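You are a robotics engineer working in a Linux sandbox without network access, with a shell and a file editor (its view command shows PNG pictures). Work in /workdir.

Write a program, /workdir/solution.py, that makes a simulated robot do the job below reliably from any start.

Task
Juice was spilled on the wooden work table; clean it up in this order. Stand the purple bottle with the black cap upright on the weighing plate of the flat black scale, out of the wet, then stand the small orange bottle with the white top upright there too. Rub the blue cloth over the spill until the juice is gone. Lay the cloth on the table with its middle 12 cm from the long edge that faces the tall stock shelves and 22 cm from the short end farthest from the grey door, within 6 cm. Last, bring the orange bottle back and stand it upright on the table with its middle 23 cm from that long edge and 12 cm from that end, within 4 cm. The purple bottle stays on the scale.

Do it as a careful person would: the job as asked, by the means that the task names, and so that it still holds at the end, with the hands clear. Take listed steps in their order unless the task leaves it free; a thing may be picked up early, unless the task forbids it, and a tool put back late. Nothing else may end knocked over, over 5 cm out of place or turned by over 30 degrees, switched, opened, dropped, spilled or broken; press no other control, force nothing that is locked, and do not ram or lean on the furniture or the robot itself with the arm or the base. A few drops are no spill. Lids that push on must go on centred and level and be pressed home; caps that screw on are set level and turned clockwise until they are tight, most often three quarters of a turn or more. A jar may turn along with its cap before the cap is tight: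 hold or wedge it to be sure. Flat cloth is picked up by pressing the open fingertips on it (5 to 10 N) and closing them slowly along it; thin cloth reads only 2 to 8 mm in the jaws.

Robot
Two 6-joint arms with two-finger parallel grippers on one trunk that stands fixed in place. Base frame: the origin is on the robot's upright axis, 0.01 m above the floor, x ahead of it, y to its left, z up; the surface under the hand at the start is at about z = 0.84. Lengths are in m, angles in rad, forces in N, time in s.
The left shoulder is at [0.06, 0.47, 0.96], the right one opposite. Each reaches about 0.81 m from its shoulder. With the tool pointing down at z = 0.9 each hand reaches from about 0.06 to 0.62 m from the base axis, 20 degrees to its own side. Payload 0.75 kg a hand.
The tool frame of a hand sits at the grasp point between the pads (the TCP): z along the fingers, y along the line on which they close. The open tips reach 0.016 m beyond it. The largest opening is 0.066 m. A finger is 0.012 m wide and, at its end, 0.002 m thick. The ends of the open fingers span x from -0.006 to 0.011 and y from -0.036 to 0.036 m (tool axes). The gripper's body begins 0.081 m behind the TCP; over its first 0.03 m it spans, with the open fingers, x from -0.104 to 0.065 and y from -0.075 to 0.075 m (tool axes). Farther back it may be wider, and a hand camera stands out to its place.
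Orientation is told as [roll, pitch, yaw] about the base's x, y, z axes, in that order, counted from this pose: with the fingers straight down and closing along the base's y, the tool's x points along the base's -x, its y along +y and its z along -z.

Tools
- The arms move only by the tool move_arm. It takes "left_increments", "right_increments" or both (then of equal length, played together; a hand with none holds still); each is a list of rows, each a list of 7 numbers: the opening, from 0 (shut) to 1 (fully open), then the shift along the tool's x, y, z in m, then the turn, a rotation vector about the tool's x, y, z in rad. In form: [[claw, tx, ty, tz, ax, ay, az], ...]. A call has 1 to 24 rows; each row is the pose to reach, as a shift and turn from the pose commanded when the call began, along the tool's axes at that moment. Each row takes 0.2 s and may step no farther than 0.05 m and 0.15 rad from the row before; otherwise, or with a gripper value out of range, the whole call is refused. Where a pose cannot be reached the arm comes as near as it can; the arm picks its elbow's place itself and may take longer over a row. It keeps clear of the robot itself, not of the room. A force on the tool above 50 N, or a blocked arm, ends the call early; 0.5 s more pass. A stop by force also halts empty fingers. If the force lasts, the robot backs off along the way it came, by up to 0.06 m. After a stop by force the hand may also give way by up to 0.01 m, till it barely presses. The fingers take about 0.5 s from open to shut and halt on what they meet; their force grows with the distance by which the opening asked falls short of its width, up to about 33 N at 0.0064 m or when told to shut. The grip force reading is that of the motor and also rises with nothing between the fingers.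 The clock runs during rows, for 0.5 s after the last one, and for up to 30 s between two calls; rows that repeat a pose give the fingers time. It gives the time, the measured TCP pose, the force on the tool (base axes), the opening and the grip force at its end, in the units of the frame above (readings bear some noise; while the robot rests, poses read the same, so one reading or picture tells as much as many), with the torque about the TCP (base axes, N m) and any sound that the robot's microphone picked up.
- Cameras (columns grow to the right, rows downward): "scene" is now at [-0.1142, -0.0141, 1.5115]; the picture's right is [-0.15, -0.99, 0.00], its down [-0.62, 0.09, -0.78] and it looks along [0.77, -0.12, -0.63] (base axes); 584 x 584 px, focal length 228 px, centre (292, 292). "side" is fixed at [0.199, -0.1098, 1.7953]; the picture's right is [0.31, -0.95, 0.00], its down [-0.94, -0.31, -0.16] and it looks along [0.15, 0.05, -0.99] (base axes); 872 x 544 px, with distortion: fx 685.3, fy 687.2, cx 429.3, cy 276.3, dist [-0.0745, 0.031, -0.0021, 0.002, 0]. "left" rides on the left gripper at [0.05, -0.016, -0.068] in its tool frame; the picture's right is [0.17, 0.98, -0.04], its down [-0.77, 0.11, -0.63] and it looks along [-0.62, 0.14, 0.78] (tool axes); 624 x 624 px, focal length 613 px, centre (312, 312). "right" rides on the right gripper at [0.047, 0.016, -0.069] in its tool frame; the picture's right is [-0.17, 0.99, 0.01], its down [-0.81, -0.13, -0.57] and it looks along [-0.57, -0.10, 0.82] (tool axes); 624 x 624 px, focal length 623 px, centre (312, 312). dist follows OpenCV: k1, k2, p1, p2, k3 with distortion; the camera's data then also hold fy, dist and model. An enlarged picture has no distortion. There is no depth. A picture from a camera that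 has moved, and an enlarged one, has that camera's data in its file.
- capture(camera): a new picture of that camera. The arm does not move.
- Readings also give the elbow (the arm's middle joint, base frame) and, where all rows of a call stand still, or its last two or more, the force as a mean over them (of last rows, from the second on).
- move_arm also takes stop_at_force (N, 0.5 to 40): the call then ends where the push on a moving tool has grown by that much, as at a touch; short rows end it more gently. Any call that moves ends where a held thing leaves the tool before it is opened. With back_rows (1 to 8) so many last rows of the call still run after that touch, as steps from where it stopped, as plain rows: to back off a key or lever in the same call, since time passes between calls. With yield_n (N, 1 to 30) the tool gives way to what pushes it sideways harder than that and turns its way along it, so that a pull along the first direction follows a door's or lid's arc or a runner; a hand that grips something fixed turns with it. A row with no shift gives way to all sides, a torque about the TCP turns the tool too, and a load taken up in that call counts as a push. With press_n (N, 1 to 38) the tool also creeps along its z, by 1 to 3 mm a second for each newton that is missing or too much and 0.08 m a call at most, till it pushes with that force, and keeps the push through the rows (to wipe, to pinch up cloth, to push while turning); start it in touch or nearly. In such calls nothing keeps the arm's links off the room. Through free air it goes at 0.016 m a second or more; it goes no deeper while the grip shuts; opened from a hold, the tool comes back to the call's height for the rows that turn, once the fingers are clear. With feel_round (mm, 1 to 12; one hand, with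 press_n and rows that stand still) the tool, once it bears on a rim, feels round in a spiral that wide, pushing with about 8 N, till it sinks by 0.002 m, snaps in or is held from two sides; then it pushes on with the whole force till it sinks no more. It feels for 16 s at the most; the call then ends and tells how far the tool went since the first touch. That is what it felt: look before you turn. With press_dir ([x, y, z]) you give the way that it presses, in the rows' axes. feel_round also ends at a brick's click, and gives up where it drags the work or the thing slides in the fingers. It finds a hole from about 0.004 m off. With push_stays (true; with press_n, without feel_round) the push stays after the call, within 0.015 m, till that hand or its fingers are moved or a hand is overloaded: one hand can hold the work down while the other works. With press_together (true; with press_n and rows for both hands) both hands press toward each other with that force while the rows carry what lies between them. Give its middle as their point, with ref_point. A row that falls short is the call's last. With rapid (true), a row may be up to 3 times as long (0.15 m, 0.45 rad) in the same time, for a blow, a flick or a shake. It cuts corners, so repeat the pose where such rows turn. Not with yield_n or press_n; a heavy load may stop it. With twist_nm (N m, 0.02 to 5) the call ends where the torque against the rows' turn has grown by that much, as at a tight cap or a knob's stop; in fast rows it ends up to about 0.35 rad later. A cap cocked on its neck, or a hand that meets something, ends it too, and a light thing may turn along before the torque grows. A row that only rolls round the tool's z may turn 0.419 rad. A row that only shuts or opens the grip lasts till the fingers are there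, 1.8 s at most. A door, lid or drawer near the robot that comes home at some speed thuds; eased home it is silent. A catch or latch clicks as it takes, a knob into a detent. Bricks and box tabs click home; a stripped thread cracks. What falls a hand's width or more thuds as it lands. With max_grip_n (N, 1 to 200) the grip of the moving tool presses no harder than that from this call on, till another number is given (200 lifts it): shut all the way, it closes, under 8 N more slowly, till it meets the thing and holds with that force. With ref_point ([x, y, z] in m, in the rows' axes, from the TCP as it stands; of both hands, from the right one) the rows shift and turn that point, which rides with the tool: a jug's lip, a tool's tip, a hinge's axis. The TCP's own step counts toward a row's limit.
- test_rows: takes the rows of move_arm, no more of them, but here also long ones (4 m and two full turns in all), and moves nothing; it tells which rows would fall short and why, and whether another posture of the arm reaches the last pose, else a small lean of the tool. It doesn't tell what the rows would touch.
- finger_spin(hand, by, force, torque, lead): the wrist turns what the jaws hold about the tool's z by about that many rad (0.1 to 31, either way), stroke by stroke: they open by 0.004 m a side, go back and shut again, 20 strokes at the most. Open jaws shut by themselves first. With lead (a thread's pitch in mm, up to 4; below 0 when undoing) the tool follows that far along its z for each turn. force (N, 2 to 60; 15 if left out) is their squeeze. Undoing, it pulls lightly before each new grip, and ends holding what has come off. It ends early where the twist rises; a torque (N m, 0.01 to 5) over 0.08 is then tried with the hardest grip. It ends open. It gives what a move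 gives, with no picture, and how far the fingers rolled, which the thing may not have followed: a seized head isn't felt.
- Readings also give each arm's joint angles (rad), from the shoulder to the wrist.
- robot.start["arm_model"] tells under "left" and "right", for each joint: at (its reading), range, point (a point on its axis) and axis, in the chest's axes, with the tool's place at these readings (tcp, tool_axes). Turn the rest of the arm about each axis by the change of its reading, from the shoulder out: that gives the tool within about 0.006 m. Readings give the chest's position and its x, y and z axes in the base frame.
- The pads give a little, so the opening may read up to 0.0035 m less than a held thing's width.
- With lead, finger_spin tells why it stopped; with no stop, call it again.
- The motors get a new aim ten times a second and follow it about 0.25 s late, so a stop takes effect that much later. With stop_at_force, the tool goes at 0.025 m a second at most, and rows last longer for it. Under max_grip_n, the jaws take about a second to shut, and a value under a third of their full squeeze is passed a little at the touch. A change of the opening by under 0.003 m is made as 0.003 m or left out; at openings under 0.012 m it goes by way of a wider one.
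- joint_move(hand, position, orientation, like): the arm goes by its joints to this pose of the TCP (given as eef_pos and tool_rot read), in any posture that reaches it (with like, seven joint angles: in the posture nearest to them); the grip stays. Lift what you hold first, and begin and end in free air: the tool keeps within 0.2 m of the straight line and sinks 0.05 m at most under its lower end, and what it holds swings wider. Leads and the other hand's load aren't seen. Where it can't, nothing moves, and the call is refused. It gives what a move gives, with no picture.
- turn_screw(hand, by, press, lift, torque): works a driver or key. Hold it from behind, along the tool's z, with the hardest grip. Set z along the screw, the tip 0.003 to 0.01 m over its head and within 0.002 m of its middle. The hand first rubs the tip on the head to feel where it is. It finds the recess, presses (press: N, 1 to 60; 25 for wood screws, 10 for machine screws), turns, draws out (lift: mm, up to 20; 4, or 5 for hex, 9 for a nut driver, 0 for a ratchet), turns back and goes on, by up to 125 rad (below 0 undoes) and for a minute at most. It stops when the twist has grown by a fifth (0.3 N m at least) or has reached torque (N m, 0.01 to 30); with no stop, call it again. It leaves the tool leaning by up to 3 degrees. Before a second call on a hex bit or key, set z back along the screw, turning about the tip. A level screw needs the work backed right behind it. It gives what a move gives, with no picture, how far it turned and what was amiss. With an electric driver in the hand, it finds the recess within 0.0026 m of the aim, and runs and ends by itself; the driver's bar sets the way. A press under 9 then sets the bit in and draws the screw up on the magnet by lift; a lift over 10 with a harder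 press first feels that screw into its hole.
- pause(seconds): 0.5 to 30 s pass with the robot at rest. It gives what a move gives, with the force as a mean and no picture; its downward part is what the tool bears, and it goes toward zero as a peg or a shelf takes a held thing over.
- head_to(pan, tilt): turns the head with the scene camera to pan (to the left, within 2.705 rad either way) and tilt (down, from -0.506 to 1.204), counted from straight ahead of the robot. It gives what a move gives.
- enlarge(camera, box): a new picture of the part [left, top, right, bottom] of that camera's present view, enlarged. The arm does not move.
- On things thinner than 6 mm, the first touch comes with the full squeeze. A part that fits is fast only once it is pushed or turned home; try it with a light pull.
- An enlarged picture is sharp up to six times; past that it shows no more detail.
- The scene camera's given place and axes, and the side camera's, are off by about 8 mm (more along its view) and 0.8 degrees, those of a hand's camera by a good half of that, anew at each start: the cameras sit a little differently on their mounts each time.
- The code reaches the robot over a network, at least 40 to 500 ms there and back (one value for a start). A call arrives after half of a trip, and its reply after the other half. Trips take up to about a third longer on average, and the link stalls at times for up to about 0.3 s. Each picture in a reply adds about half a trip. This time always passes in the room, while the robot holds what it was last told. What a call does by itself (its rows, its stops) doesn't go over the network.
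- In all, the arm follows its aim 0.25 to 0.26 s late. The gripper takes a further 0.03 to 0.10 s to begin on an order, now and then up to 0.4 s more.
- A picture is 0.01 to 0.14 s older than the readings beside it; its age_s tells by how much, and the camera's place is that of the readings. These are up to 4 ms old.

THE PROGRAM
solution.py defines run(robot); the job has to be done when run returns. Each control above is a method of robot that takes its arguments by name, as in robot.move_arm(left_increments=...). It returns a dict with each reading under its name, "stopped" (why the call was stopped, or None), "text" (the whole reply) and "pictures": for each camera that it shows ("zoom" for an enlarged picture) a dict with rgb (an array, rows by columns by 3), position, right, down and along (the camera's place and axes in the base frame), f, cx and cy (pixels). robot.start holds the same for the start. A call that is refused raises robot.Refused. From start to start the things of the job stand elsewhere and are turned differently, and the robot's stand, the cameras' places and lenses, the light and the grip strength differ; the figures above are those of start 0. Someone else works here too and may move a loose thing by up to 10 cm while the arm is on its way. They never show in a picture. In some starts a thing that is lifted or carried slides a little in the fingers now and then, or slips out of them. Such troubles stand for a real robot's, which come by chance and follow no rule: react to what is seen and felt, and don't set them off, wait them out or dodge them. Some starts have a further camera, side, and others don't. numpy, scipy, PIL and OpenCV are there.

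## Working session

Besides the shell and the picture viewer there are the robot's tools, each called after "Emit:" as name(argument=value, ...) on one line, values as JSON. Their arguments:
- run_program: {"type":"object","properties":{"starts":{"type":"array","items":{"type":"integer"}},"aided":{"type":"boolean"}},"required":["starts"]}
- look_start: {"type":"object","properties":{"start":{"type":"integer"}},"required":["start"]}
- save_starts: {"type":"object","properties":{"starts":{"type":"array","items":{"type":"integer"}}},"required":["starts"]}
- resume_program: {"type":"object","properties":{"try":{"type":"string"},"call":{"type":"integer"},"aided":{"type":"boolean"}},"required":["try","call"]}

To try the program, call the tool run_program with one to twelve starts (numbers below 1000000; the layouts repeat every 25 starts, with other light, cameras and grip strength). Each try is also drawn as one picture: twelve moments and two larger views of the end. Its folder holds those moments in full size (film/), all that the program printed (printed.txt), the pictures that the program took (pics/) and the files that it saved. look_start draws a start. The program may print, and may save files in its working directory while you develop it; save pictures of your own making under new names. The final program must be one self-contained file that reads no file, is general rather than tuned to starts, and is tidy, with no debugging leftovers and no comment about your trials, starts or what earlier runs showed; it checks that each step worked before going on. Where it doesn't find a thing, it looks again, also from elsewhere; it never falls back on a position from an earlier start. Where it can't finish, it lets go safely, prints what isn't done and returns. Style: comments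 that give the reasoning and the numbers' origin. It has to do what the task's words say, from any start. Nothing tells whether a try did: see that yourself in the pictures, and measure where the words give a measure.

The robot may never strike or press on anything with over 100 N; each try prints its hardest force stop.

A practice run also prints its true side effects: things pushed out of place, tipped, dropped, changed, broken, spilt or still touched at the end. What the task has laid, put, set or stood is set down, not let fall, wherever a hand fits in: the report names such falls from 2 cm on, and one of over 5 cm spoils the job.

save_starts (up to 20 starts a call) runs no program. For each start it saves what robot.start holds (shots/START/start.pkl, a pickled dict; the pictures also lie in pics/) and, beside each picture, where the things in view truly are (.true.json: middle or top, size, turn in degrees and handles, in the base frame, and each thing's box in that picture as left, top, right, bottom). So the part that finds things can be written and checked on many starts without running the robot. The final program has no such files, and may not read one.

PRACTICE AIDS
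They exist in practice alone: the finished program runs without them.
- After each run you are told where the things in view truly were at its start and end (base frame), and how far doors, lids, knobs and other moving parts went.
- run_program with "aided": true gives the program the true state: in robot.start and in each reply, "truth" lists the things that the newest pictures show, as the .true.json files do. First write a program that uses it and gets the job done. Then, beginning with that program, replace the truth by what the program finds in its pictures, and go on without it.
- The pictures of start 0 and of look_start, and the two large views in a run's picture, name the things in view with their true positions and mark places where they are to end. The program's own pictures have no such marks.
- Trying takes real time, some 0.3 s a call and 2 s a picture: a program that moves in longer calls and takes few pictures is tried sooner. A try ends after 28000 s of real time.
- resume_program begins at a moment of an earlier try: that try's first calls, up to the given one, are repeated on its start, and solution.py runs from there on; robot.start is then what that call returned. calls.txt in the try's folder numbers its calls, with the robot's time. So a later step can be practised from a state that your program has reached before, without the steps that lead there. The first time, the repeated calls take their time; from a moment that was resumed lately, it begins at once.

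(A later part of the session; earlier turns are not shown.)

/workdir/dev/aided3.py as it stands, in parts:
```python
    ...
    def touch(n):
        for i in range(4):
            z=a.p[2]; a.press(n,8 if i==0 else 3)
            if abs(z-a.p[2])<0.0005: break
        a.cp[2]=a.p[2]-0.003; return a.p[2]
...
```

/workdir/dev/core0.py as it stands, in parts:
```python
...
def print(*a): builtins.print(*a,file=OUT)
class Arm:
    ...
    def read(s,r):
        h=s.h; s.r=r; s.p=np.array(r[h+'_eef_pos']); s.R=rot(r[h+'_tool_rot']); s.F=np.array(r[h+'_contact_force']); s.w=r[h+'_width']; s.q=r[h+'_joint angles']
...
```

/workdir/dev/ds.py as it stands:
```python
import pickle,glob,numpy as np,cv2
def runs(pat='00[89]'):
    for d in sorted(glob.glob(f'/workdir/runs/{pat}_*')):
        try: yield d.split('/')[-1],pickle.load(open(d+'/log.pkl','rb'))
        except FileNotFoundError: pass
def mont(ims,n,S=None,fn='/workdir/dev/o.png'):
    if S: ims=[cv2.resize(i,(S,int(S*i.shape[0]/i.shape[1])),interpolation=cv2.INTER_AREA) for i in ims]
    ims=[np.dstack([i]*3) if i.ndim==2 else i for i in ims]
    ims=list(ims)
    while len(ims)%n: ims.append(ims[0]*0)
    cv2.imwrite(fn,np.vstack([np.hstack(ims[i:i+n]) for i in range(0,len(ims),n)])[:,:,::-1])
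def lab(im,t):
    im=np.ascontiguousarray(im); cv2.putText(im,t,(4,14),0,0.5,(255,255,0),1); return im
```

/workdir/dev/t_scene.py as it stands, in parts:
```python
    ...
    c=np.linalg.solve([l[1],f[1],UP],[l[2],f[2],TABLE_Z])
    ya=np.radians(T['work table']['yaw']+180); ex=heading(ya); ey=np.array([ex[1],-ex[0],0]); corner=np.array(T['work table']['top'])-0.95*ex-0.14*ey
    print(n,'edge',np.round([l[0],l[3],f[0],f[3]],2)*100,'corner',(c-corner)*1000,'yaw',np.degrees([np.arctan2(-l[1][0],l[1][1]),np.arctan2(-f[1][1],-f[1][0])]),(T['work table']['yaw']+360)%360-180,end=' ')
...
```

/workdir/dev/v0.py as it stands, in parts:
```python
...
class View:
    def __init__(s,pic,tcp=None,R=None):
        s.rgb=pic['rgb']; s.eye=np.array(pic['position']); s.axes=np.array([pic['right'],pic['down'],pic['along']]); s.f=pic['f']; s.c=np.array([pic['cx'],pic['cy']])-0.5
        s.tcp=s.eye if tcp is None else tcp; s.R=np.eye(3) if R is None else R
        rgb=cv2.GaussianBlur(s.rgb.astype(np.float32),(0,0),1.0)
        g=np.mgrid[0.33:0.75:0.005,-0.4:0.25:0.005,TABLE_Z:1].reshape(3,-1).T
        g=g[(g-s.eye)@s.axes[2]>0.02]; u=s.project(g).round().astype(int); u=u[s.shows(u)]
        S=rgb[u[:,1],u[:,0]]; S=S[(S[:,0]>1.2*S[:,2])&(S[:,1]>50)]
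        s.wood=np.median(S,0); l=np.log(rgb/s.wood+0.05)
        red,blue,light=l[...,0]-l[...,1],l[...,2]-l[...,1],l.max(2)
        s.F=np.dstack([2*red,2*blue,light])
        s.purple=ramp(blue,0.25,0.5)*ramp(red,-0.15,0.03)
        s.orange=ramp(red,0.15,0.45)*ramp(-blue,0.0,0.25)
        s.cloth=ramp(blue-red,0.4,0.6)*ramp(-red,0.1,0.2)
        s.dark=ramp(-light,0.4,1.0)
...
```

```bash
cd /workdir/dev && cat > a_vision.py <<'EOF'
"""Clear two bottles onto the scale, wipe up the juice, lay the cloth aside, bring one bottle back.

The head camera maps the table with both arms out of its way, and every step is checked on such a
map before the next one begins. The map may be 2 cm off as a whole, so a bottle is gripped by what
the hand's own camera sees. The difference between the two sightings then carries other places on
the map over to that arm. Heights are finished by touch.

Lengths are in m, angles in rad, forces in N. The things' proportions and colours are read off
pictures of them; their size is fitted anew at each sighting.
"""
from collections import namedtuple

import cv2
import numpy as np
from scipy import ndimage
from scipy.optimize import least_squares
from scipy.spatial.transform import Rotation

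UP = np.array([0.0, 0.0, 1.0])
FLAT = np.array([1.0, 1.0, 0.0])

# The task's measures: from the long edge, from the short end. The robot stands at the end that is
# farthest from the door with the shelves on its left, so these are its left and near edges.
CLOTH_PLACE = np.array([0.12, 0.22])
BOTTLE_PLACE = np.array([0.23, 0.12])

# The map is a top view of the arms' reach in 2 mm cells, on a plane at about the table's height.
# What the real height differs by is measured along with the map's other errors.
MAP_Z = 0.85
CELL = 0.002
MAP = np.mgrid[0.85:0.15:-CELL, 0.5:-0.6:-CELL, MAP_Z:MAP_Z + 1][..., 0].transpose(1, 2, 0)

# The scale is a rounded slab. Its display and tare button take up one end, which leaves a plate of
# 0.146 by 0.14 whose middle lies a little toward the other end.
SCALE_HALF = np.array([0.11, 0.085])
SCALE_TOP = 0.018
PLATE_SHIFT = 0.018
PLATE_HALF = 0.07


class Setback(Exception):
    """Something went wrong that a fresh look and another attempt may mend."""


def ramp(x, low, high):
    return np.clip((x - low) / (high - low), 0, 1)


def length(v):
    return np.linalg.norm(v, axis=-1)


def heading(angle):
    return np.array([np.cos(angle), np.sin(angle), 0.0])


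def bearing(v):
    return np.arctan2(v[1], v[0])


def turned(rotation_vector):
    return Rotation.from_rotvec(rotation_vector).as_matrix()


def swing(start, end):
    """The rotation vector that takes one unit vector to another by the shortest way."""
    normal = np.cross(start, end)
    return normal / max(length(normal), 1e-9) * np.arctan2(length(normal), start @ end)


def lathe(profile):
    """Points on a round solid, from its (height, radius) pairs."""
    return np.array([radius * heading(angle) + height * UP for height, radius in profile
                     for angle in np.radians(np.arange(0, 360, 15))])


def disc(radius):
    return cv2.getStructuringElement(cv2.MORPH_ELLIPSE, (2 * int(radius) + 1,) * 2)


# body, cap: its two convex parts.  hold: grip height, at the widest part and near the mass centre.
# lean: least outward lean of the hand, so that its body stays clear of a neighbouring bottle.
# stations: (back, up) of the TCP from the foot, where the hand camera has the whole bottle in view.
Bottle = namedtuple("Bottle", "colour body cap radius height hold lean stations")
PURPLE = Bottle("purple", lathe([(0.0115, 0.0233), (0.0845, 0.0233), (0.101, 0.018)]),
                lathe([(0.101, 0.0186), (0.119, 0.0186)]), radius=0.0233, height=0.119,
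                hold=0.06, lean=0.1, stations=((0.075, 0.19), (0.04, 0.155)))
ORANGE = Bottle("orange", lathe([(0.002, 0.0148), (0.019, 0.0162), (0.0305, 0.0149), (0.055, 0.0096)]),
                lathe([(0.055, 0.01), (0.084, 0.01)]), radius=0.0162, height=0.084,
                hold=0.031, lean=0.35, stations=((0.09, 0.13), (0.05, 0.075)))

# A bottle as fitted to pictures. wrist: how the hand is turned against its reading.
# match: the share of its outline that the pictures bear out.
Sighting = namedtuple("Sighting", "foot axis wrist match")


# ---------------------------------------------------------------------------------------- seeing

def sample(image, pixels):
    pixels = pixels.astype(np.float32)
    return cv2.remap(image, pixels[..., 0], pixels[..., 1], cv2.INTER_LINEAR,
                     borderMode=cv2.BORDER_REPLICATE)


class View:
    """A picture with its camera. Colours are logarithms of their ratio to the table's wood, which
    cancels the lamps' and the camera's cast."""

    def __init__(self, camera, picture, wood):
        self.camera = camera
        self.eye = np.array(picture["position"], float)
        self.axes = np.array([picture["right"], picture["down"], picture["along"]], float)
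        self.focal = picture["f"]
        self.centre = np.array([picture["cx"], picture["cy"]]) - 0.5
        self.size = np.array(picture["rgb"].shape[1::-1])
        self.tcp, self.tool = self.eye, np.eye(3)

        # Wood is the commonest warm, bright colour before the robot. A picture with next to none
        # of it goes by the same camera's last one.
        rgb = cv2.GaussianBlur(picture["rgb"].astype(np.float32), (0, 0), 1.0)
        pixels = self.project(np.mgrid[0.33:0.75:0.005, -0.4:0.25:0.005, MAP_Z:MAP_Z + 1].T[0])
        found = sample(rgb, pixels)[self.shows(pixels)]
        found = found[(found[:, 0] > 1.15 * found[:, 2]) & (found[:, 1] > 50)]
        if len(found) > 100:
            wood = np.median(found, axis=0)
        self.wood = np.median(rgb, axis=(0, 1)) if wood is None else wood

        log = np.log(rgb / self.wood + 0.05)  # the offset quiets the grain in black things
        red, blue, light = log[..., 0] - log[..., 1], log[..., 2] - log[..., 1], log[..., 1]
        self.tone = np.dstack([2 * red, 2 * blue, light])
        # Typical (red, blue): purple (0.2, 0.65), orange (0.55, -0.6), cloth (-0.4, 0.55),
        # grey and white (-0.12, 0.25), shaded wood (0.1, -0.1). The ramps lie between these.
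        self.colour = {"purple": ramp(blue, 0.25, 0.5) * ramp(red, -0.15, 0.03),
                       "orange": ramp(red, 0.15, 0.45) * ramp(-blue, -0.1, 0.15),
                       "blue": ramp(blue - red, 0.4, 0.6) * ramp(-red, 0.1, 0.2) * ramp(blue, 0.1, 0.25),
                       "black": ramp(-light, 0.55, 1.0)}

    def project(self, points):
        seen = (points - self.eye) @ self.axes.T
        return self.centre + self.focal * seen[..., :2] / np.maximum(seen[..., 2:], 0.005)

    def shows(self, pixels):
        return np.all((pixels >= 2) & (pixels < self.size - 2), axis=-1)

    def ground(self, pixel, z):
        ray = np.append((pixel - self.centre) / self.focal, 1) @ self.axes
        return self.eye + ray * (z - self.eye[2]) / min(ray[2], -0.01)

    def mapped(self, image, height=0.0):
        """The image as seen from above, for things of that height; zero outside the picture."""
        pixels = self.project(MAP + height * UP)
        top = sample(image, pixels)
        top[~self.shows(pixels)] = 0
        return top

    def share(self, colour, points):
        """How much of the points' hull has this colour."""
        mask = np.zeros(self.size[::-1], np.uint8)
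        cv2.fillConvexPoly(mask, cv2.convexHull(self.project(points).astype(np.int32)), 1)
        return self.colour[colour][mask > 0].sum() / max(mask.sum(), 1)

    def patches(self, bottle, z):
        """Pixels at the middles of bottle-sized patches of the bottle's colour, largest first."""
        mask = cv2.morphologyEx((self.colour[bottle.colour] > 0.6).astype(np.uint8), cv2.MORPH_OPEN, disc(1))
        radius = self.focal * bottle.radius / length(self.ground(self.centre, z) - self.eye)
        mask = cv2.morphologyEx(mask, cv2.MORPH_CLOSE, disc(min(radius, 30)))  # bridges the label
        _, _, stats, middles = cv2.connectedComponentsWithStats(mask)
        areas = stats[1:, cv2.CC_STAT_AREA]
        return [middles[1 + k] for k in np.argsort(-areas) if areas[k] > 0.5 * radius ** 2]


def outline(pixels, count=60):
    """Evenly spaced points round the pixels' hull, as weights of the pixels, and outward normals."""
    ring = cv2.convexHull(pixels.astype(np.float32), returnPoints=False)[:, 0]
    ring = np.append(ring, ring[0])
    sides = np.diff(pixels[ring], axis=0)
    run = np.append(0, np.cumsum(length(sides)))
    at = (np.arange(count) + 0.5) * run[-1] / count
    side = np.searchsorted(run, at) - 1
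    part = (at - run[side]) / length(sides[side])
    weights = np.zeros((count, len(pixels)))
    weights[np.arange(count), ring[side]] = 1 - part
    weights[np.arange(count), ring[side + 1]] = part
    return weights, sides[side, ::-1] * [1, -1] / length(sides[side])[:, None]


def nearest_edges(image, pixels, normals, reach):
    """The best edge within reach along each normal, and how clear it is (0 to 1). In a single
    colour's image an edge is where that colour ends; in the tone image it is any change."""
    steps = np.arange(-reach - 3, reach + 4)
    profile = sample(image, pixels[:, None] + steps[:, None] * normals[:, None])
    drop = ndimage.correlate1d(profile, np.array([1, 1, 1, 0, -1, -1, -1]) / 3, axis=1)[:, 3:-3]
    steps = steps[3:-3]
    if drop.ndim == 3:
        drop = length(drop) / (length(drop) + 0.25)
    best = np.argmax(drop * (1 - 0.4 * (steps / reach) ** 2), axis=1)
    return pixels + steps[best, None] * normals, ramp(drop[np.arange(len(best)), best], 0.15, 0.5)


def fit_outlines(model, guess, spread, reaches):
    """Pull a model's outlines onto the edges in the pictures, searching ever fewer pixels far.

    model(values) lists (view, pixels of a convex part, image in which its edge shows). The values
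    are held to the guess with the given spreads. Returns them and the share of outline found."""
    guess, spread = np.array(guess), np.array(spread)
    change = np.zeros(len(guess))
    for reach in reaches:
        targets, clear, shown = [], [], []
        for view, pixels, image in model(guess + change * spread):
            weights, normals = outline(pixels)
            edges, strength = nearest_edges(image, weights @ pixels, normals, reach)
            targets.append((weights, normals, edges))
            shown.append(view.shows(weights @ pixels))
            clear.append(strength * shown[-1])
        clear = np.concatenate(clear)

        def misses(x):
            return np.concatenate([np.sum((weights @ part[1] - edges) * normals, axis=1)
                                   for part, (weights, normals, edges) in zip(model(guess + x * spread), targets)])

        def cost(x):  # Cauchy loss: labels, shadows and fingers in front count for little
            miss = misses(x) / max(1.5, reach / 5)
            return np.append(np.sign(miss) * np.sqrt(clear * np.log1p(miss ** 2)), x)

        change = least_squares(cost, change, method="lm", xtol=1e-3, ftol=1e-3).x
    return guess + change * spread, clear[abs(misses(change)) < 2.5].sum() / max(np.sum(shown), 30)


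def fit_bottle(bottle, views, guess, spread, sway, wrist, reaches=(30, 20, 10, 5)):
    """Refine a sighting in one view or two. spread, sway and wrist say how far its foot, its axis
    and the hand's turn may be off. The joints have some 2 mm of play, so an earlier view may
    disagree with the last one by that much."""
    def model(x):
        frame = turned(x[3:6]) @ turned(swing(UP, guess.axis))
        parts = []
        for view in views:
            foot = x[:3] if view is views[-1] else x[:3] + x[9:12]
            for solid, image in ((bottle.body, view.colour[bottle.colour]), (bottle.cap, view.tone)):
                points = foot + x[12] * solid @ frame.T
                points = view.tcp + (points - view.tcp) @ turned(view.tool @ x[6:9])
                parts.append((view, view.project(points), image))
        return parts

    x, match = fit_outlines(model, [*guess.foot, 0, 0, 0, *guess.wrist, 0, 0, 0, 1],
                            [*spread, *[sway] * 3, *[wrist] * 3, *[0.001] * 3, 0.015], reaches)
    axis = turned(x[3:6]) @ guess.axis
    # An outline alone could be anything's; the label leaves over a third of the body its colour.
    view = views[-1]
    body = view.tcp + (x[:3] + bottle.body @ turned(swing(UP, axis)).T - view.tcp) @ turned(view.tool @ x[6:9])
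    return Sighting(x[:3], axis, x[6:9], match * ramp(view.share(bottle.colour, body), 0.1, 0.3))


def best_of(sightings):
    return max(sightings, key=lambda seen: seen.match, default=Sighting(None, None, None, 0))


def find_edge(view, outward, pivot, farthest):
    """The table's edge in about this direction from the pivot, as (normal, offset), or None.

    It is the 0.6 m line with the most change across it and nothing but wood just inside it."""
    offsets = np.arange(0.05, farthest, CELL)
    best, edge = 0.18, None  # the joints between the planks reach 0.15
    for angle in outward + np.radians(np.arange(-20, 20, 0.25)):
        normal = heading(angle)
        line = pivot + np.linspace(-0.3, 0.3, 80)[:, None] * np.cross(UP, normal)
        tone = sample(view.tone, view.project(line[:, None] + offsets[:, None] * normal))
        change = np.tanh(length(ndimage.correlate1d(tone, [0.5, 0.5, 0, -0.5, -0.5], axis=1)))
        foreign = ramp(length(tone), 0.5, 0.9).mean(axis=0)
        score = change.mean(axis=0) - np.convolve(foreign, [0] + [1 / 15] * 15)[:len(offsets)]
        if score.max() > best:
            best, edge = score.max(), (normal, normal @ pivot + offsets[score.argmax()])
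    return edge


class Table:
    """The table's left and near edges, and the finders for what is on it. All is on the map."""

    def __init__(self, edges):
        self.normals = np.array([normal for normal, _ in edges])
        self.offsets = np.array([offset for _, offset in edges])
        self.area = self.holds(MAP)
        self.scale = None  # its middle on the table
        self.scale_axes = None  # rows: toward the display, and across

    @classmethod
    def find(cls, view):
        edges = [find_edge(view, np.pi / 2, np.array([0.65, 0, MAP_Z]), 0.55),
                 find_edge(view, np.pi, np.array([0.5, -0.08, MAP_Z]), 0.36)]
        return cls(edges) if all(edges) else None

    def measure(self, points):
        """Distances from the long edge and from the short end."""
        return self.offsets - points @ self.normals.T

    def place(self, measures):
        return np.linalg.solve([*self.normals, UP], [*(self.offsets - measures), MAP_Z])

    def holds(self, points, margin=0.0):
        """Whether these lie on the part of the top that is short of the backboard and in reach."""
        measures = self.measure(points)
        return np.all((measures > -margin) & (measures < [0.76, 0.52]), axis=-1)

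    def off_scale(self, points):
        return np.max(abs((points - self.scale) @ self.scale_axes.T) - SCALE_HALF, axis=-1)

    def support(self, point, margin=0.0):
        """The height of what a thing at this point stands on."""
        return MAP_Z + SCALE_TOP * (self.off_scale(point) < margin)

    def on_plate(self, far=0.0, left=0.0):
        """A point of the weighing plate, counted from its middle along the plate's own sides."""
        ahead = max([*self.scale_axes, *-self.scale_axes], key=lambda axis: axis[0])
        return (self.scale - PLATE_SHIFT * self.scale_axes[0] + SCALE_TOP * UP
                + far * ahead + left * np.cross(UP, ahead))

    def bare(self, view):
        """The cells that show wood or juice: no thing, and no deep shadow."""
        red, blue, light = np.moveaxis(cv2.GaussianBlur(view.mapped(view.tone), (0, 0), 1.5), 2, 0)
        return self.area & view.shows(view.project(MAP)) & (light > -0.35) & (red < 0.6) & (blue - red < 0.4)

    def find_scale(self, view):
        """Find the black slab with wood round it. Once known, it is followed from its last place
        (it can have moved by 0.1), which also works with a black arm over part of it."""
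        black = view.mapped(view.colour["black"], SCALE_TOP)[::2, ::2]
        cells = MAP[::2, ::2]
        allowed = self.holds(cells, -0.03) if self.scale is None else length(cells - self.scale) < 0.12
        around = np.mgrid[40:-41:-1, 40:-41:-1].transpose(1, 2, 0) * 2 * CELL
        guesses = []
        for angle in np.radians(np.arange(0, 180, 6)):
            off = np.max(abs(around @ turned(angle * UP)[:2, :2]) - SCALE_HALF, axis=2)
            inside, rim = off < -0.004, (off > 0.008) & (off < 0.024)
            score = cv2.filter2D(black, -1, 2 * inside / inside.sum() - rim / rim.sum()) * allowed
            guesses.append((score.max(), *cells.reshape(-1, 3)[score.argmax(), :2], angle))
        guesses = [max(guesses)[1:]]
        if self.scale is not None:
            guesses.append((*self.scale[:2], bearing(self.scale_axes[0])))

        rounding = lathe([(0.002, 0.018), (SCALE_TOP, 0.018)]) @ turned(0.1 * UP)
        slab = rounding + np.sign(rounding) * [*(SCALE_HALF - 0.018), 0]

        def model(x):
            points = [x[0], x[1], MAP_Z] + x[3] * slab @ turned(x[2] * UP).T
            return [(view, view.project(points), view.colour["black"])]

        x, match = max((fit_outlines(model, [*guess, 1], [0.01, 0.01, 0.1, 0.02], (10, 6, 4, 3))
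                        for guess in guesses), key=lambda result: result[1])
        if match < 0.6:
            return None
        middle, along = np.array([x[0], x[1], MAP_Z]), heading(x[2])
        if self.scale is None:  # the lit display makes its end the less black one
            end = np.array([[a, b, SCALE_TOP] for a in (0.065, 0.1) for b in (-0.04, 0.04)]) @ turned(x[2] * UP).T
            flip = view.share("black", middle + end) > view.share("black", middle + end * [-1, -1, 1])
        else:
            flip = along @ self.scale_axes[0] < 0
        along = -along if flip else along
        self.scale, self.scale_axes = middle, np.array([along, np.cross(UP, along)])
        return middle

    def find_cloth(self, view):
        """The cloth's cells. Even bunched up it covers 30 square cm."""
        blue = (view.mapped(view.colour["blue"], 0.003) > 0.5) & self.holds(MAP, 0.03)
        blue = cv2.morphologyEx(blue.astype(np.uint8), cv2.MORPH_CLOSE, disc(0.01 / CELL))
        labels, _ = ndimage.label(ndimage.binary_fill_holes(blue))
        cloth = labels == 1 + np.argmax(np.bincount(labels.ravel(), minlength=2)[1:])
        return cloth if cloth.sum() * CELL ** 2 > 0.003 else None

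    def oddness(self, view):
        """How each bare cell's tone differs from the wood round it, in units of the wood's own
        scatter. Juice is close to wood in colour, but not in a way in which the grain varies."""
        tone = cv2.GaussianBlur(view.mapped(view.tone), (0, 0), 1.5)
        bare = cv2.erode(self.bare(view).astype(np.uint8), disc(0.012 / CELL)) > 0
        wood = bare
        for _ in range(2):
            if wood.sum() < 1000:
                return np.zeros_like(tone)
            weight = wood.astype(np.float32)[..., None]
            odd = tone - (cv2.GaussianBlur(tone * weight, (0, 0), 0.06 / CELL)
                          / (cv2.GaussianBlur(weight, (0, 0), 0.06 / CELL)[..., None] + 1e-6))
            scatter = np.linalg.cholesky(np.cov(odd[wood].T) + 1e-5 * np.eye(3))
            odd = (odd @ np.linalg.inv(scatter).T * bare[..., None]).astype(np.float32)
            wood = bare & (length(odd) < 4)
        return odd

    def find_spill(self, view):
        """The puddle's cells. Over a 5 cm disc, wood is odd by 4 units at most and juice by 20."""
        odd = self.oddness(view)
        kernel = disc(0.024 / CELL)
        mean = cv2.filter2D(odd, -1, kernel / kernel.sum())
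        peak = np.unravel_index(length(mean).argmax(), mean.shape[:2])
        if length(mean[peak]) < 6:
            return None
        labels, _ = ndimage.label(cv2.GaussianBlur(odd, (0, 0), 1) @ mean[peak] > 0.5 * length(mean[peak]) ** 2)
        return labels == labels[peak] if labels[peak] else None

    def sight_bottle(self, bottle, view, pixel):
        """How the bottle at this pixel stands or lies: the best fit of upright and twelve ways of
        lying, each on the table or on the scale as its place demands."""
        waist = bottle.body[:, 2].mean()
        sightings = []
        for axis in [UP] + [heading(angle) for angle in np.radians(np.arange(0, 360, 30))]:
            rise = waist if axis[2] else bottle.radius
            z = self.support(view.ground(pixel, MAP_Z + SCALE_TOP + rise))
            guess = Sighting(view.ground(pixel, z + rise) - waist * axis, axis, np.zeros(3), 0)
            sightings.append(fit_bottle(bottle, [view], guess, (0.02, 0.02, 0.0005), 0.03 if axis[2] else 0.08,
                                        0.0001 if view.camera == "scene" else 0.03))
        self.last = sightings
        return best_of(sightings)
EOF
cat > t_v.py <<'EOF'
from ds import *; from a_vision import *
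import time,sys
np.set_printoptions(precision=1,suppress=True,linewidth=200)
for n,L in runs():
    W=[e for e in L if e['tag']=='wide']; v=View('scene',W[0]['pic'],None); t=time.time(); tb=Table.find(v); tb.find_scale(v); s0=tb.scale.copy()
    out=[]
    for e in [e for e in L if e['tag'] in('wide','held')]:
        r=tb.find_scale(View('scene',e['pic'],None)); out.append(None if r is None else int(length(r-s0)*1000))
    print(n,'disp',tb.scale_axes[0].round(2),out)
    ya=np.radians(W[0]['truth']['work table']['yaw']+180); ex=heading(ya); ey=np.array([ex[1],-ex[0],0]); corner=np.array(W[0]['truth']['work table']['top'])-0.95*ex-0.14*ey
    tm=lambda p:np.array([ey,ex])@(np.array(p)-corner)
    out=''
    for e in (W[1],W[-1]):
        v=View('scene',e['pic'],None); c=tb.find_cloth(v); out+=f" cloth {(tb.measure(MAP[c].mean(0))-tm(e['truth']['blue cleaning cloth']['centre']))*1000} {c.sum()*0.04:.0f}"
    out+=' patches '+str([[sum(tb.holds(v.ground(p,MAP_Z+0.03),0.02) for p in v.patches(b,MAP_Z)).__int__() for b in(PURPLE,ORANGE)] for v in [View('scene',e['pic'],None) for e in W]])
    sp=tb.find_spill(View('scene',W[1]['pic'],None)); near=cv2.dilate(sp.astype(np.uint8),disc(5))>0; k=disc(5)
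    out+=' film '+str([round(float(length(cv2.filter2D(tb.oddness(View('scene',e['pic'],None)),-1,k/k.sum()))[near].max()),1) for e in L if e['tag'] in('spill1','crub','spill2')])
    print('  ',out); out=''
    for e in L:
        if not e['tag'].startswith('near'): continue
        b=PURPLE if 'talc' in e['tag'] else ORANGE; v=View('scene',e['pic'],None); T=[t for k,t in e['truth'].items() if k.startswith(e['tag'][5:]) and 'bottle' in k][0]
        px=min(v.patches(b,MAP_Z),key=lambda p:length(p-292)); s=tb.sight_bottle(b,v,px)
        out+=f" {b.colour[0]} {(tb.measure(s.foot)-tm(T['centre']))*1000} {tb.last[0].match:.2f}/{max(q.match for q in tb.last[1:]):.2f}"
    print('  ',out,round(time.time()-t))
EOF
python3 t_v.py
```

```text
008_start0 disp [-0.1  1.   0. ] [0, 0, 0, 0, 0]
    cloth [-0.4 -1.1] 219 cloth [-2.9  7. ] 86 patches [[1, 2], [1, 2], [1, 2], [1, 2], [1, 2]] film [13.7, 4.8, 4.4, 2.9]
    p [17.2 88.3] 0.35/0.57 o [ 3.7 -6.2] 0.75/0.45 o [-0.7 -0.5] 0.76/0.62 4
008_start1 disp [0.1 1.  0. ] [0, 0, 0, 0, 0]
    cloth [-2.5 -2.9] 215 cloth [4.3 8. ] 81 patches [[1, 1], [1, 1], [1, 1], [1, 1], [1, 1]] film [18.6, 3.5, 2.5, 2.5]
    p [  5.6 -74.1] 0.45/0.47 o [ 5.  -2.8] 0.77/0.66 o [-3.6 -3. ] 0.81/0.65 4
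008_start2 disp [0.1 1.  0. ] [0, 0, 0, 0, 0]
    cloth [ 9.5 10.2] 240 cloth [ 2.7 20.5] 71 patches [[1, 2], [1, 2], [1, 2], [1, 1], [1, 2]] film [10.3, 4.3, 2.5, 2.5]
    p [  3.6 -29.8] 0.50/0.48 o [6.1 0.3] 0.81/0.60 o [ 7.7 -0.3] 0.81/0.69 4
008_start5 disp [0. 1. 0.] [0, 0, 0, 0, 0]
    cloth [-10.7  -9.6] 209 cloth [-6.7 -5.5] 94 patches [[1, 1], [1, 1], [1, 1], [1, 1], [1, 1]] film [11.3, 5.5, 6.1, 3.8]
    p [11.2 80.2] 0.44/0.47 o [-8.1 -8.3] 0.82/0.74 o [-14.9  -5.2] 0.81/0.72 4
009_start28 disp [0. 1. 0.] [0, 0, 2, 0, 0, 0, 0, 1, 4, 0, 0, 4, 7, 0]
    cloth [11.8 10.3] 239 cloth [6.4 9.7] 71 patches [[1, 2], [1, 2], [1, 2], [1, 2], [1, 2], [1, 2]] film [9.5, 4.0, 2.7, 2.4]
    p [10.  85.2] 0.45/0.49 o [3.  0.8] 0.79/0.68 o [10.6 -1.1] 0.80/0.59 o [15.6  0.7] 0.73/0.58 6
009_start31 disp [-0.  1.  0.] [0, 0, 2, 1, 1, 1, 1, 2, 3, 1, 1, 3, 2, 1]
    cloth [6.1 8.1] 237 cloth [-1.3  7.5] 66 patches [[1, 2], [1, 2], [1, 2], [1, 2], [1, 2], [1, 2]] film [11.8, 2.3, 2.3, 2.3]
    p [ -0.1 -30.7] 0.52/0.47 o [1.8 2.1] 0.79/0.47 o [ 3.1 -1.7] 0.79/0.63 o [15.1 15.8] 0.45/0.48 6
009_start37 disp [-0.  1.  0.] [0, 1, 2, 0, 0, 0, 0, 2, 3, 0, 0, 3, 2, 0]
    cloth [8.7 5.3] 225 cloth [10.3 13.5] 106 patches [[1, 2], [1, 2], [1, 2], [1, 2], [1, 2], [1, 2]] film [14.8, 5.3, 2.5, 2.4]
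    p [  5.6 -30.8] 0.48/0.43 o [ 5.5 -1.1] 0.75/0.58 o [ 9.2 -1.5] 0.72/0.56 o [-11.1 -51.6] 0.50/0.50 6
009_start39 disp [-0.1  1.   0. ] [0, 0, 2, 0, 0, 0, 0, 2, 5, 0, 0, 3, 2, 0]
    cloth [-1.8 -2.9] 222 cloth [0.2 7.6] 127 patches [[1, 1], [1, 1], [2, 1], [1, 1], [1, 1], [2, 1]] film [10.4, 8.9, 3.1, 3.0]
    p [ -8.2 -75.1] 0.37/0.42 o [ 0.3 -4. ] 0.79/0.61 o [-4.4 -3.6] 0.78/0.65 o [-4.9 -3.4] 0.81/0.76 6
009_start4 disp [-0.  1.  0.] [0, None, 1, 0, 0, 1, 0, 2, 4, 0, 0, 2, 1, 0]
    cloth [10.6  7. ] 230 cloth [436.1 257.9] 121 patches [[1, 2], [1, 2], [1, 1], [1, 1], [1, 2], [1, 1]] film [11.5, 4.3, 2.7, 2.5]
    p [10.1 85.3] 0.38/0.45 o [11.9 -4.2] 0.79/0.65 o [10.5  1. ] 0.79/0.62 o [13.6  5.2] 0.78/0.69 6
009_start7 disp [-0.1  1.   0. ] [0, 0, 1, 0, 0, 0, 0, 2, 4, 0, 0, 4, 1, 0]
    cloth [-0.5 -0.9] 224 cloth [5.8 1.2] 96 patches [[1, 2], [1, 2], [1, 2], [1, 2], [1, 2], [1, 2]] film [10.0, 3.0, 2.7, 2.6]
    p [ -5.  -32.1] 0.49/0.45 o [-1.2 -1.2] 0.69/0.59 o [-2.8 -4.3] 0.73/0.54 o [-13.5 -25.6] 0.42/0.60 6
009_start8 disp [0. 1. 0.] [0, 0, 1, 0, 0, 0, 0, 3, 3, 0, 0, 4, 1, 0]
    cloth [-4.9 -4.5] 219 cloth [2.1 2.3] 71 patches [[1, 2], [1, 2], [1, 2], [1, 2], [1, 2], [1, 2]] film [11.9, 4.2, 2.4, 2.4]
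    p [-14.   87.5] 0.32/0.56 o [-3.2 -3.5] 0.76/0.61 o [-8.4 -5.5] 0.76/0.62 o [-10.8  -5.1] 0.75/0.65 6
009_start9 disp [0.2 1.  0. ] [0, 0, 1, 0, 0, 0, 0, 1, 4, 0, 0, 3, 0, 0]
    cloth [16.8  8.9] 237 cloth [13.2 13.6] 150 patches [[1, 1], [1, 1], [1, 1], [1, 1], [1, 1], [1, 1]] film [10.5, 5.1, 2.3, 2.2]
    p [ 15.5 -30.7] 0.50/0.45 o [11.8  1.7] 0.80/0.64 o [17.8 -0. ] 0.80/0.60 o [21.7  3.1] 0.75/0.70 6
```

```bash
cd /workdir/dev && cat > t_c.py <<'EOF'
from ds import *; from a_vision import *
np.set_printoptions(precision=2,suppress=True,linewidth=200)
ims=[]
for n,L in runs():
    W=[e for e in L if e['tag']=='wide']; e=W[-2]; v=View('scene',e['pic'],None); c=v.colour
    im=(np.dstack([c['orange']+c['purple'],c['blue']+0.5*c['orange'],c['blue']+c['purple']])*255+c['black'][...,None]*50).clip(0,255).astype(np.uint8)
    ims.append(lab(im[140:380,60:540],n))
    out=n
    for k,m in (('blue',c['blue']>0.5),('orange',c['orange']>0.3)):
        m[:150]=0; m[345:]=0; m[:,:60]=0; m[:,500:]=0
        l,N=ndimage.label(m)
        for i in range(1,N+1):
            if (l==i).sum()>(150 if k=='blue' else 100): out+=f" {k[0]}{(l==i).sum()}{np.median(v.tone[l==i],0)*[.5,.5,1]}"
    print(out)
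mont(ims,4)
EOF
python3 t_c.py
```

```text
008_start0 b382[-0.46  0.32 -1.05] b3255[-0.39  0.6  -0.33] o187[ 0.9  -0.14 -1.56] o234[ 0.52 -0.22 -1.1 ]
008_start1 b621[-0.61  0.28 -0.85] b3074[-0.47  0.54 -0.25] o401[ 0.68 -0.25 -1.18]
008_start2 b1946[-0.22  0.33  0.52] b3157[-0.49  0.66 -0.3 ] b177[-0.26  0.27  0.12] o121[ 1.15 -0.06 -1.87] o483[ 0.65 -0.85 -1.34]
008_start5 b611[-0.57  0.31 -0.93] b875[-0.18  0.35  0.41] b3068[-0.47  0.59 -0.27] o403[ 0.72 -0.18 -1.2 ]
009_start28 b1967[-0.19  0.38  0.43] b926[-0.24  0.28  0.24] b1205[-0.32  0.46 -0.91] o156[ 0.5  -0.19 -1.6 ] o156[ 1.04 -0.15 -1.74] o501[ 0.66 -0.34 -1.39]
009_start31 b336[-0.48  0.33 -0.81] b1020[-0.35  0.43 -0.98] o143[ 1.04 -0.2  -1.78] o297[ 0.55 -0.25 -1.13]
009_start37 b339[-0.43  0.31 -0.92] b1407[-0.26  0.43 -0.73] o140[ 0.42 -0.23 -1.25] o143[ 1.09 -0.19 -1.61] o543[ 0.58 -0.47 -1.43]
009_start39 b1421[-0.59  0.34 -0.94] b2222[-0.33  0.46 -0.79] o499[ 0.55 -0.63 -1.16]
009_start4 b2104[-0.19  0.37  0.47] b1937[-0.33  0.53 -0.74] b327[-0.24  0.31  0.1 ] o110[ 1.19 -0.08 -1.92] o484[ 0.62 -0.78 -1.26]
009_start7 b658[-0.59  0.34 -1.03] b1755[-0.35  0.46 -0.73] o139[ 0.5  -0.12 -1.6 ] o175[ 0.99 -0.26 -1.63] o412[ 0.55 -0.49 -1.3 ]
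009_start8 b538[-0.57  0.37 -0.9 ] b1252[-0.35  0.45 -0.71] o130[ 1.11 -0.11 -1.8 ] o459[ 0.57 -1.01 -1.13]
009_start9 b1259[-0.64  0.27 -0.88] b2035[-0.32  0.4  -0.66] o445[ 0.67 -0.88 -1.16]
```

View /workdir/dev/o.png

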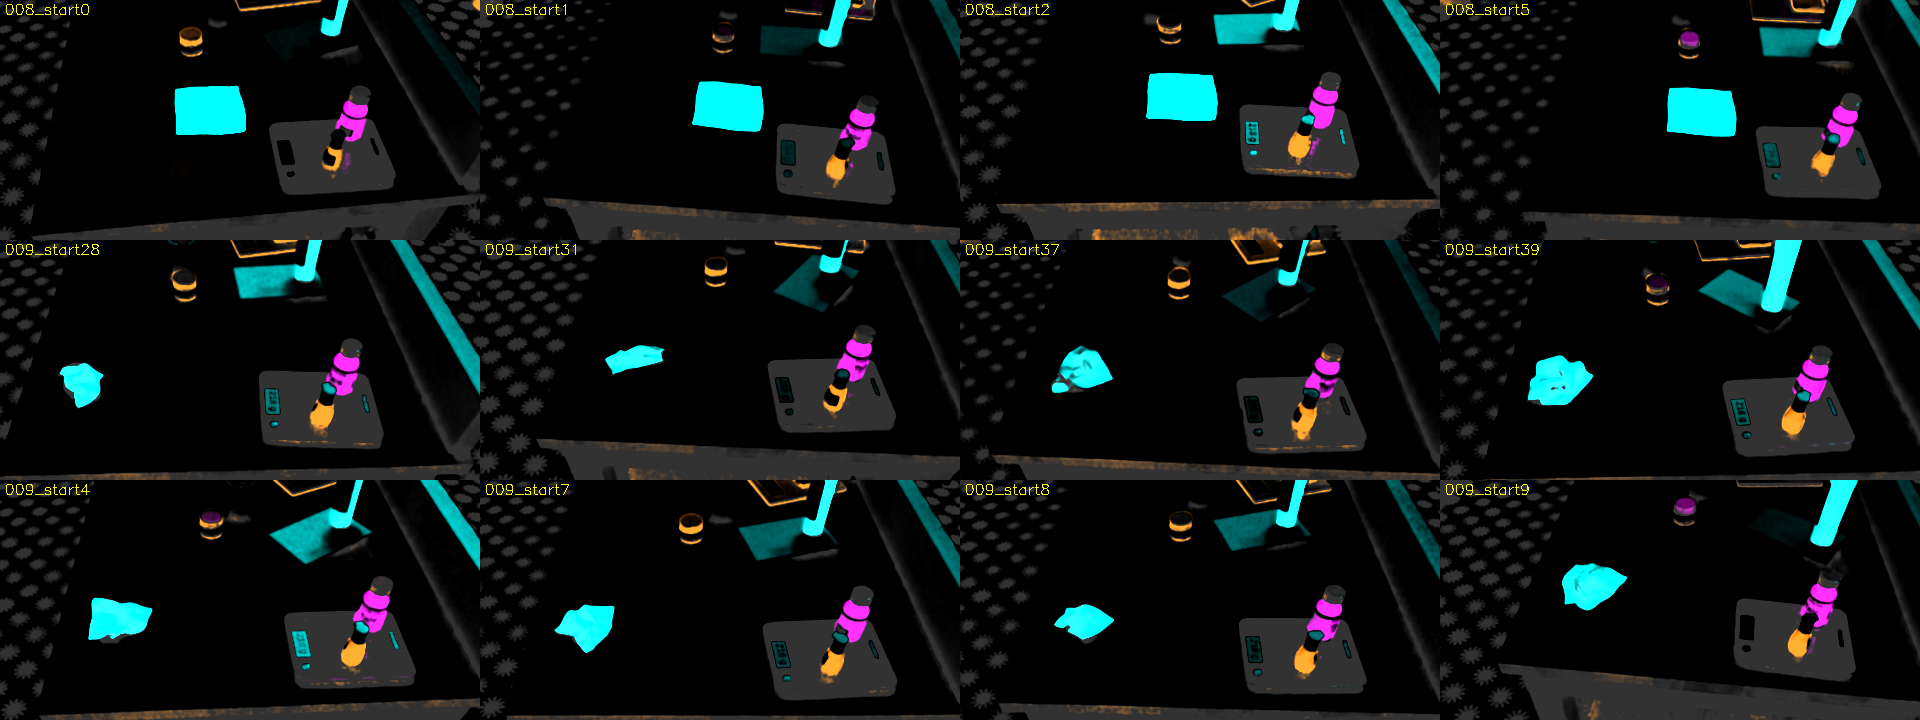

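```bash
cd /workdir/dev && python3 - <<'EOF'
s=open('a_vision.py').read()
old=s[s.index('        # Typical (red, blue)'):s.index('    def project(')]
new='''        # Typical (red, blue): purple (0.2, 0.65), orange (0.6, -0.5), cloth (-0.35, 0.5), white
        # (-0.15, 0.3), teal (-0.55, 0.3), red (1.1, 0), shaded wood (0.1, -0.1). The ramps lie between.
        self.colour = {
            "purple": ramp(blue, 0.25, 0.5) * ramp(red, -0.15, 0.03) * ramp(red, 0.8, 0.6),
            "orange": ramp(red, 0.15, 0.45) * ramp(blue, 0.1, -0.15),
            "blue": (ramp(blue - red, 0.4, 0.6) * ramp(red, -0.1, -0.2)
                     * ramp(blue + red, -0.2, -0.05) * ramp(light, 0.3, 0.1)),
            "black": ramp(light, -0.55, -1.0)}

'''
s=s.replace(old,new)
s=s.replace('''def best_of(''','''def slide_onto(bottle, view, guess, reach):
    """Shift a guess, at its height and by about reach at most, to where the picture has the
    bottle's colour on the body but neither on the cap nor round it. Done at a quarter of the size."""
    frame = turned(swing(UP, guess.axis))
    waist = guess.foot + bottle.hold * guess.axis
    middle = view.project(waist)
    masks = np.zeros((2, 161, 161), np.uint8)
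    for mask, solid in zip(masks, (bottle.body, bottle.cap)):
        pixels = (view.project(guess.foot + solid @ frame.T) - middle) / 4 + 80.5
        cv2.fillConvexPoly(mask, cv2.convexHull(pixels.astype(np.int32)), 1)
    body = masks[0] > masks[1] * ((view.eye - waist) @ guess.axis > 0)
    template = 2.0 * body - cv2.dilate(masks.max(axis=0), disc(3))
    colour = cv2.resize(view.colour[bottle.colour], None, fx=0.25, fy=0.25, interpolation=cv2.INTER_AREA)
    score = cv2.filter2D(colour, -1, template, borderType=cv2.BORDER_CONSTANT)
    pixels = 4 * np.dstack(np.indices(score.shape)[::-1]) + 1.5
    score[length(pixels - middle) > view.focal * reach / length(view.eye - waist)] = -np.inf
    return guess._replace(foot=guess.foot + view.ground(pixels.reshape(-1, 2)[score.argmax()], waist[2]) - waist)


def best_of(''')
old=s[s.index('        waist = bottle.body[:, 2].mean()'):]
new='''        sightings = []
        for axis in [UP] + [heading(angle) for angle in np.radians(np.arange(0, 360, 20))]:
            rise = bottle.hold if axis[2] else bottle.radius
            z = self.support(view.ground(pixel, MAP_Z + SCALE_TOP + rise))
            guess = Sighting(view.ground(pixel, z + rise) - bottle.hold * axis, axis, np.zeros(3), 0)
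            sightings.append(fit_bottle(bottle, [view], slide_onto(bottle, view, guess, 0.04), (0.01, 0.01, 0.0005),
                                        sway=0.02 if axis[2] else 0.05,
                                        wrist=0.0001 if view.camera == "scene" else 0.03, reaches=(12, 8, 4)))
        self.last = sightings
        return best_of(sightings)
'''
s=s.replace(old,new).replace('upright and twelve ways of','upright and 18 ways of')
s=s.replace('''        for _ in range(2):
            if wood.sum()''','''        for _ in range(3):
            if wood.sum()''').replace("wood = bare & (length(odd) < 4)","wood = bare & (cv2.GaussianBlur(length(odd), (0, 0), 2) < 3)")
open('a_vision.py','w').write(s)
EOF
python3 t_v.py | grep -v disp
```

```text
    cloth [-0.4 -1.1] 219 cloth [-2.9  7. ] 86 patches [[1, 2], [1, 2], [1, 2], [1, 2], [1, 2]] film [50.1, 7.8, 6.9, 3.1]
    p [0.2 2.5] 0.82/0.59 o [ 3.6 -6.1] 0.74/0.70 o [-0.7 -0.6] 0.76/0.64 5
    cloth [-2.5 -2.9] 215 cloth [4.3 8. ] 81 patches [[1, 1], [1, 1], [1, 1], [1, 1], [1, 1]] film [45.3, 3.6, 2.5, 2.5]
    p [-2.2  1.1] 0.83/0.49 o [ 4.9 -2.6] 0.78/0.68 o [-3.6 -2.8] 0.82/0.72 5
    cloth [ 9.5 10.2] 240 cloth [ 2.7 20.5] 71 patches [[1, 2], [1, 2], [1, 2], [1, 1], [1, 2]] film [24.5, 4.7, 2.5, 2.5]
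    p [9.5 4. ] 0.78/0.44 o [6.  0.9] 0.82/0.56 o [ 7.7 -0.2] 0.82/0.69 5
    cloth [-10.7  -9.6] 209 cloth [-6.7 -5.5] 94 patches [[1, 1], [1, 1], [1, 1], [1, 1], [1, 1]] film [19.3, 5.8, 6.5, 3.9]
    p [-14.8  -3.7] 0.83/0.52 o [-8.1 -8.2] 0.82/0.76 o [-14.9  -5.2] 0.81/0.74 5
    cloth [11.8 10.3] 239 cloth [6.4 9.7] 71 patches [[1, 2], [1, 2], [1, 2], [1, 2], [1, 2], [1, 2]] film [16.8, 7.2, 2.8, 2.5]
    p [10.   0.7] 0.83/0.57 o [2.9 1. ] 0.80/0.68 o [10.6 -1.1] 0.80/0.64 o [15.6  0.6] 0.74/0.66 7
    cloth [6.1 8.1] 237 cloth [-1.3  7.5] 66 patches [[1, 2], [1, 2], [1, 2], [1, 2], [1, 2], [1, 2]] film [30.2, 2.3, 2.3, 2.3]
    p [3.8 3.5] 0.82/0.39 o [1.8 2.1] 0.79/0.43 o [ 3.1 -1.6] 0.79/0.62 o [ 7.4 -0.2] 0.74/0.49 7
    cloth [8.7 5.3] 225 cloth [10.3 13.5] 106 patches [[1, 2], [1, 2], [1, 2], [1, 2], [1, 2], [1, 2]] film [30.0, 6.6, 2.6, 2.5]
    p [10.   3.3] 0.79/0.46 o [ 5.3 -0.8] 0.75/0.72 o [ 9.2 -1.4] 0.74/0.58 o [11.9  0.2] 0.69/0.48 7
    cloth [-1.8 -2.9] 222 cloth [0.2 7.6] 127 patches [[1, 1], [1, 1], [2, 1], [1, 1], [1, 1], [2, 1]] film [28.9, 10.7, 3.5, 3.2]
    p [-3.3 -1.8] 0.81/0.34 o [ 0.3 -3.9] 0.80/0.65 o [-4.4 -3.6] 0.79/0.63 o [-4.9 -3.4] 0.82/0.52 7
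    cloth [10.6  7. ] 230 cloth [9.5 9.9] 111 patches [[1, 2], [1, 2], [1, 1], [1, 1], [1, 2], [1, 1]] film [22.1, 9.3, 2.8, 2.6]
    p [11.3  1.4] 0.84/0.53 o [11.9 -4.2] 0.81/0.67 o [10.5  1.2] 0.79/0.70 o [13.4  5. ] 0.78/0.58 6
    cloth [-0.5 -0.9] 224 cloth [5.8 1.2] 96 patches [[1, 2], [1, 2], [1, 2], [1, 2], [1, 2], [1, 2]] film [32.7, 3.3, 2.9, 2.8]
    p [-2.  -1.5] 0.83/0.57 o [-1.4 -1. ] 0.70/0.68 o [-2.8 -4.2] 0.75/0.57 o [-2.6 -4.5] 0.73/0.46 6
    cloth [-4.9 -4.5] 219 cloth [2.1 2.3] 71 patches [[1, 2], [1, 2], [1, 2], [1, 2], [1, 2], [1, 2]] film [58.5, 6.2, 2.5, 2.6]
    p [-6.5 -1.8] 0.80/0.58 o [-3.2 -3.2] 0.77/0.65 o [-8.4 -5.3] 0.77/0.62 o [-11.   -5.2] 0.75/0.63 6
    cloth [16.8  8.9] 237 cloth [13.2 13.6] 150 patches [[1, 1], [1, 1], [1, 1], [1, 1], [1, 1], [1, 1]] film [39.1, 5.4, 2.3, 2.2]
    p [17.5  3.5] 0.85/0.34 o [11.8  1.9] 0.81/0.54 o [17.8  0.2] 0.80/0.63 o [21.7  3. ] 0.77/0.57 6
```

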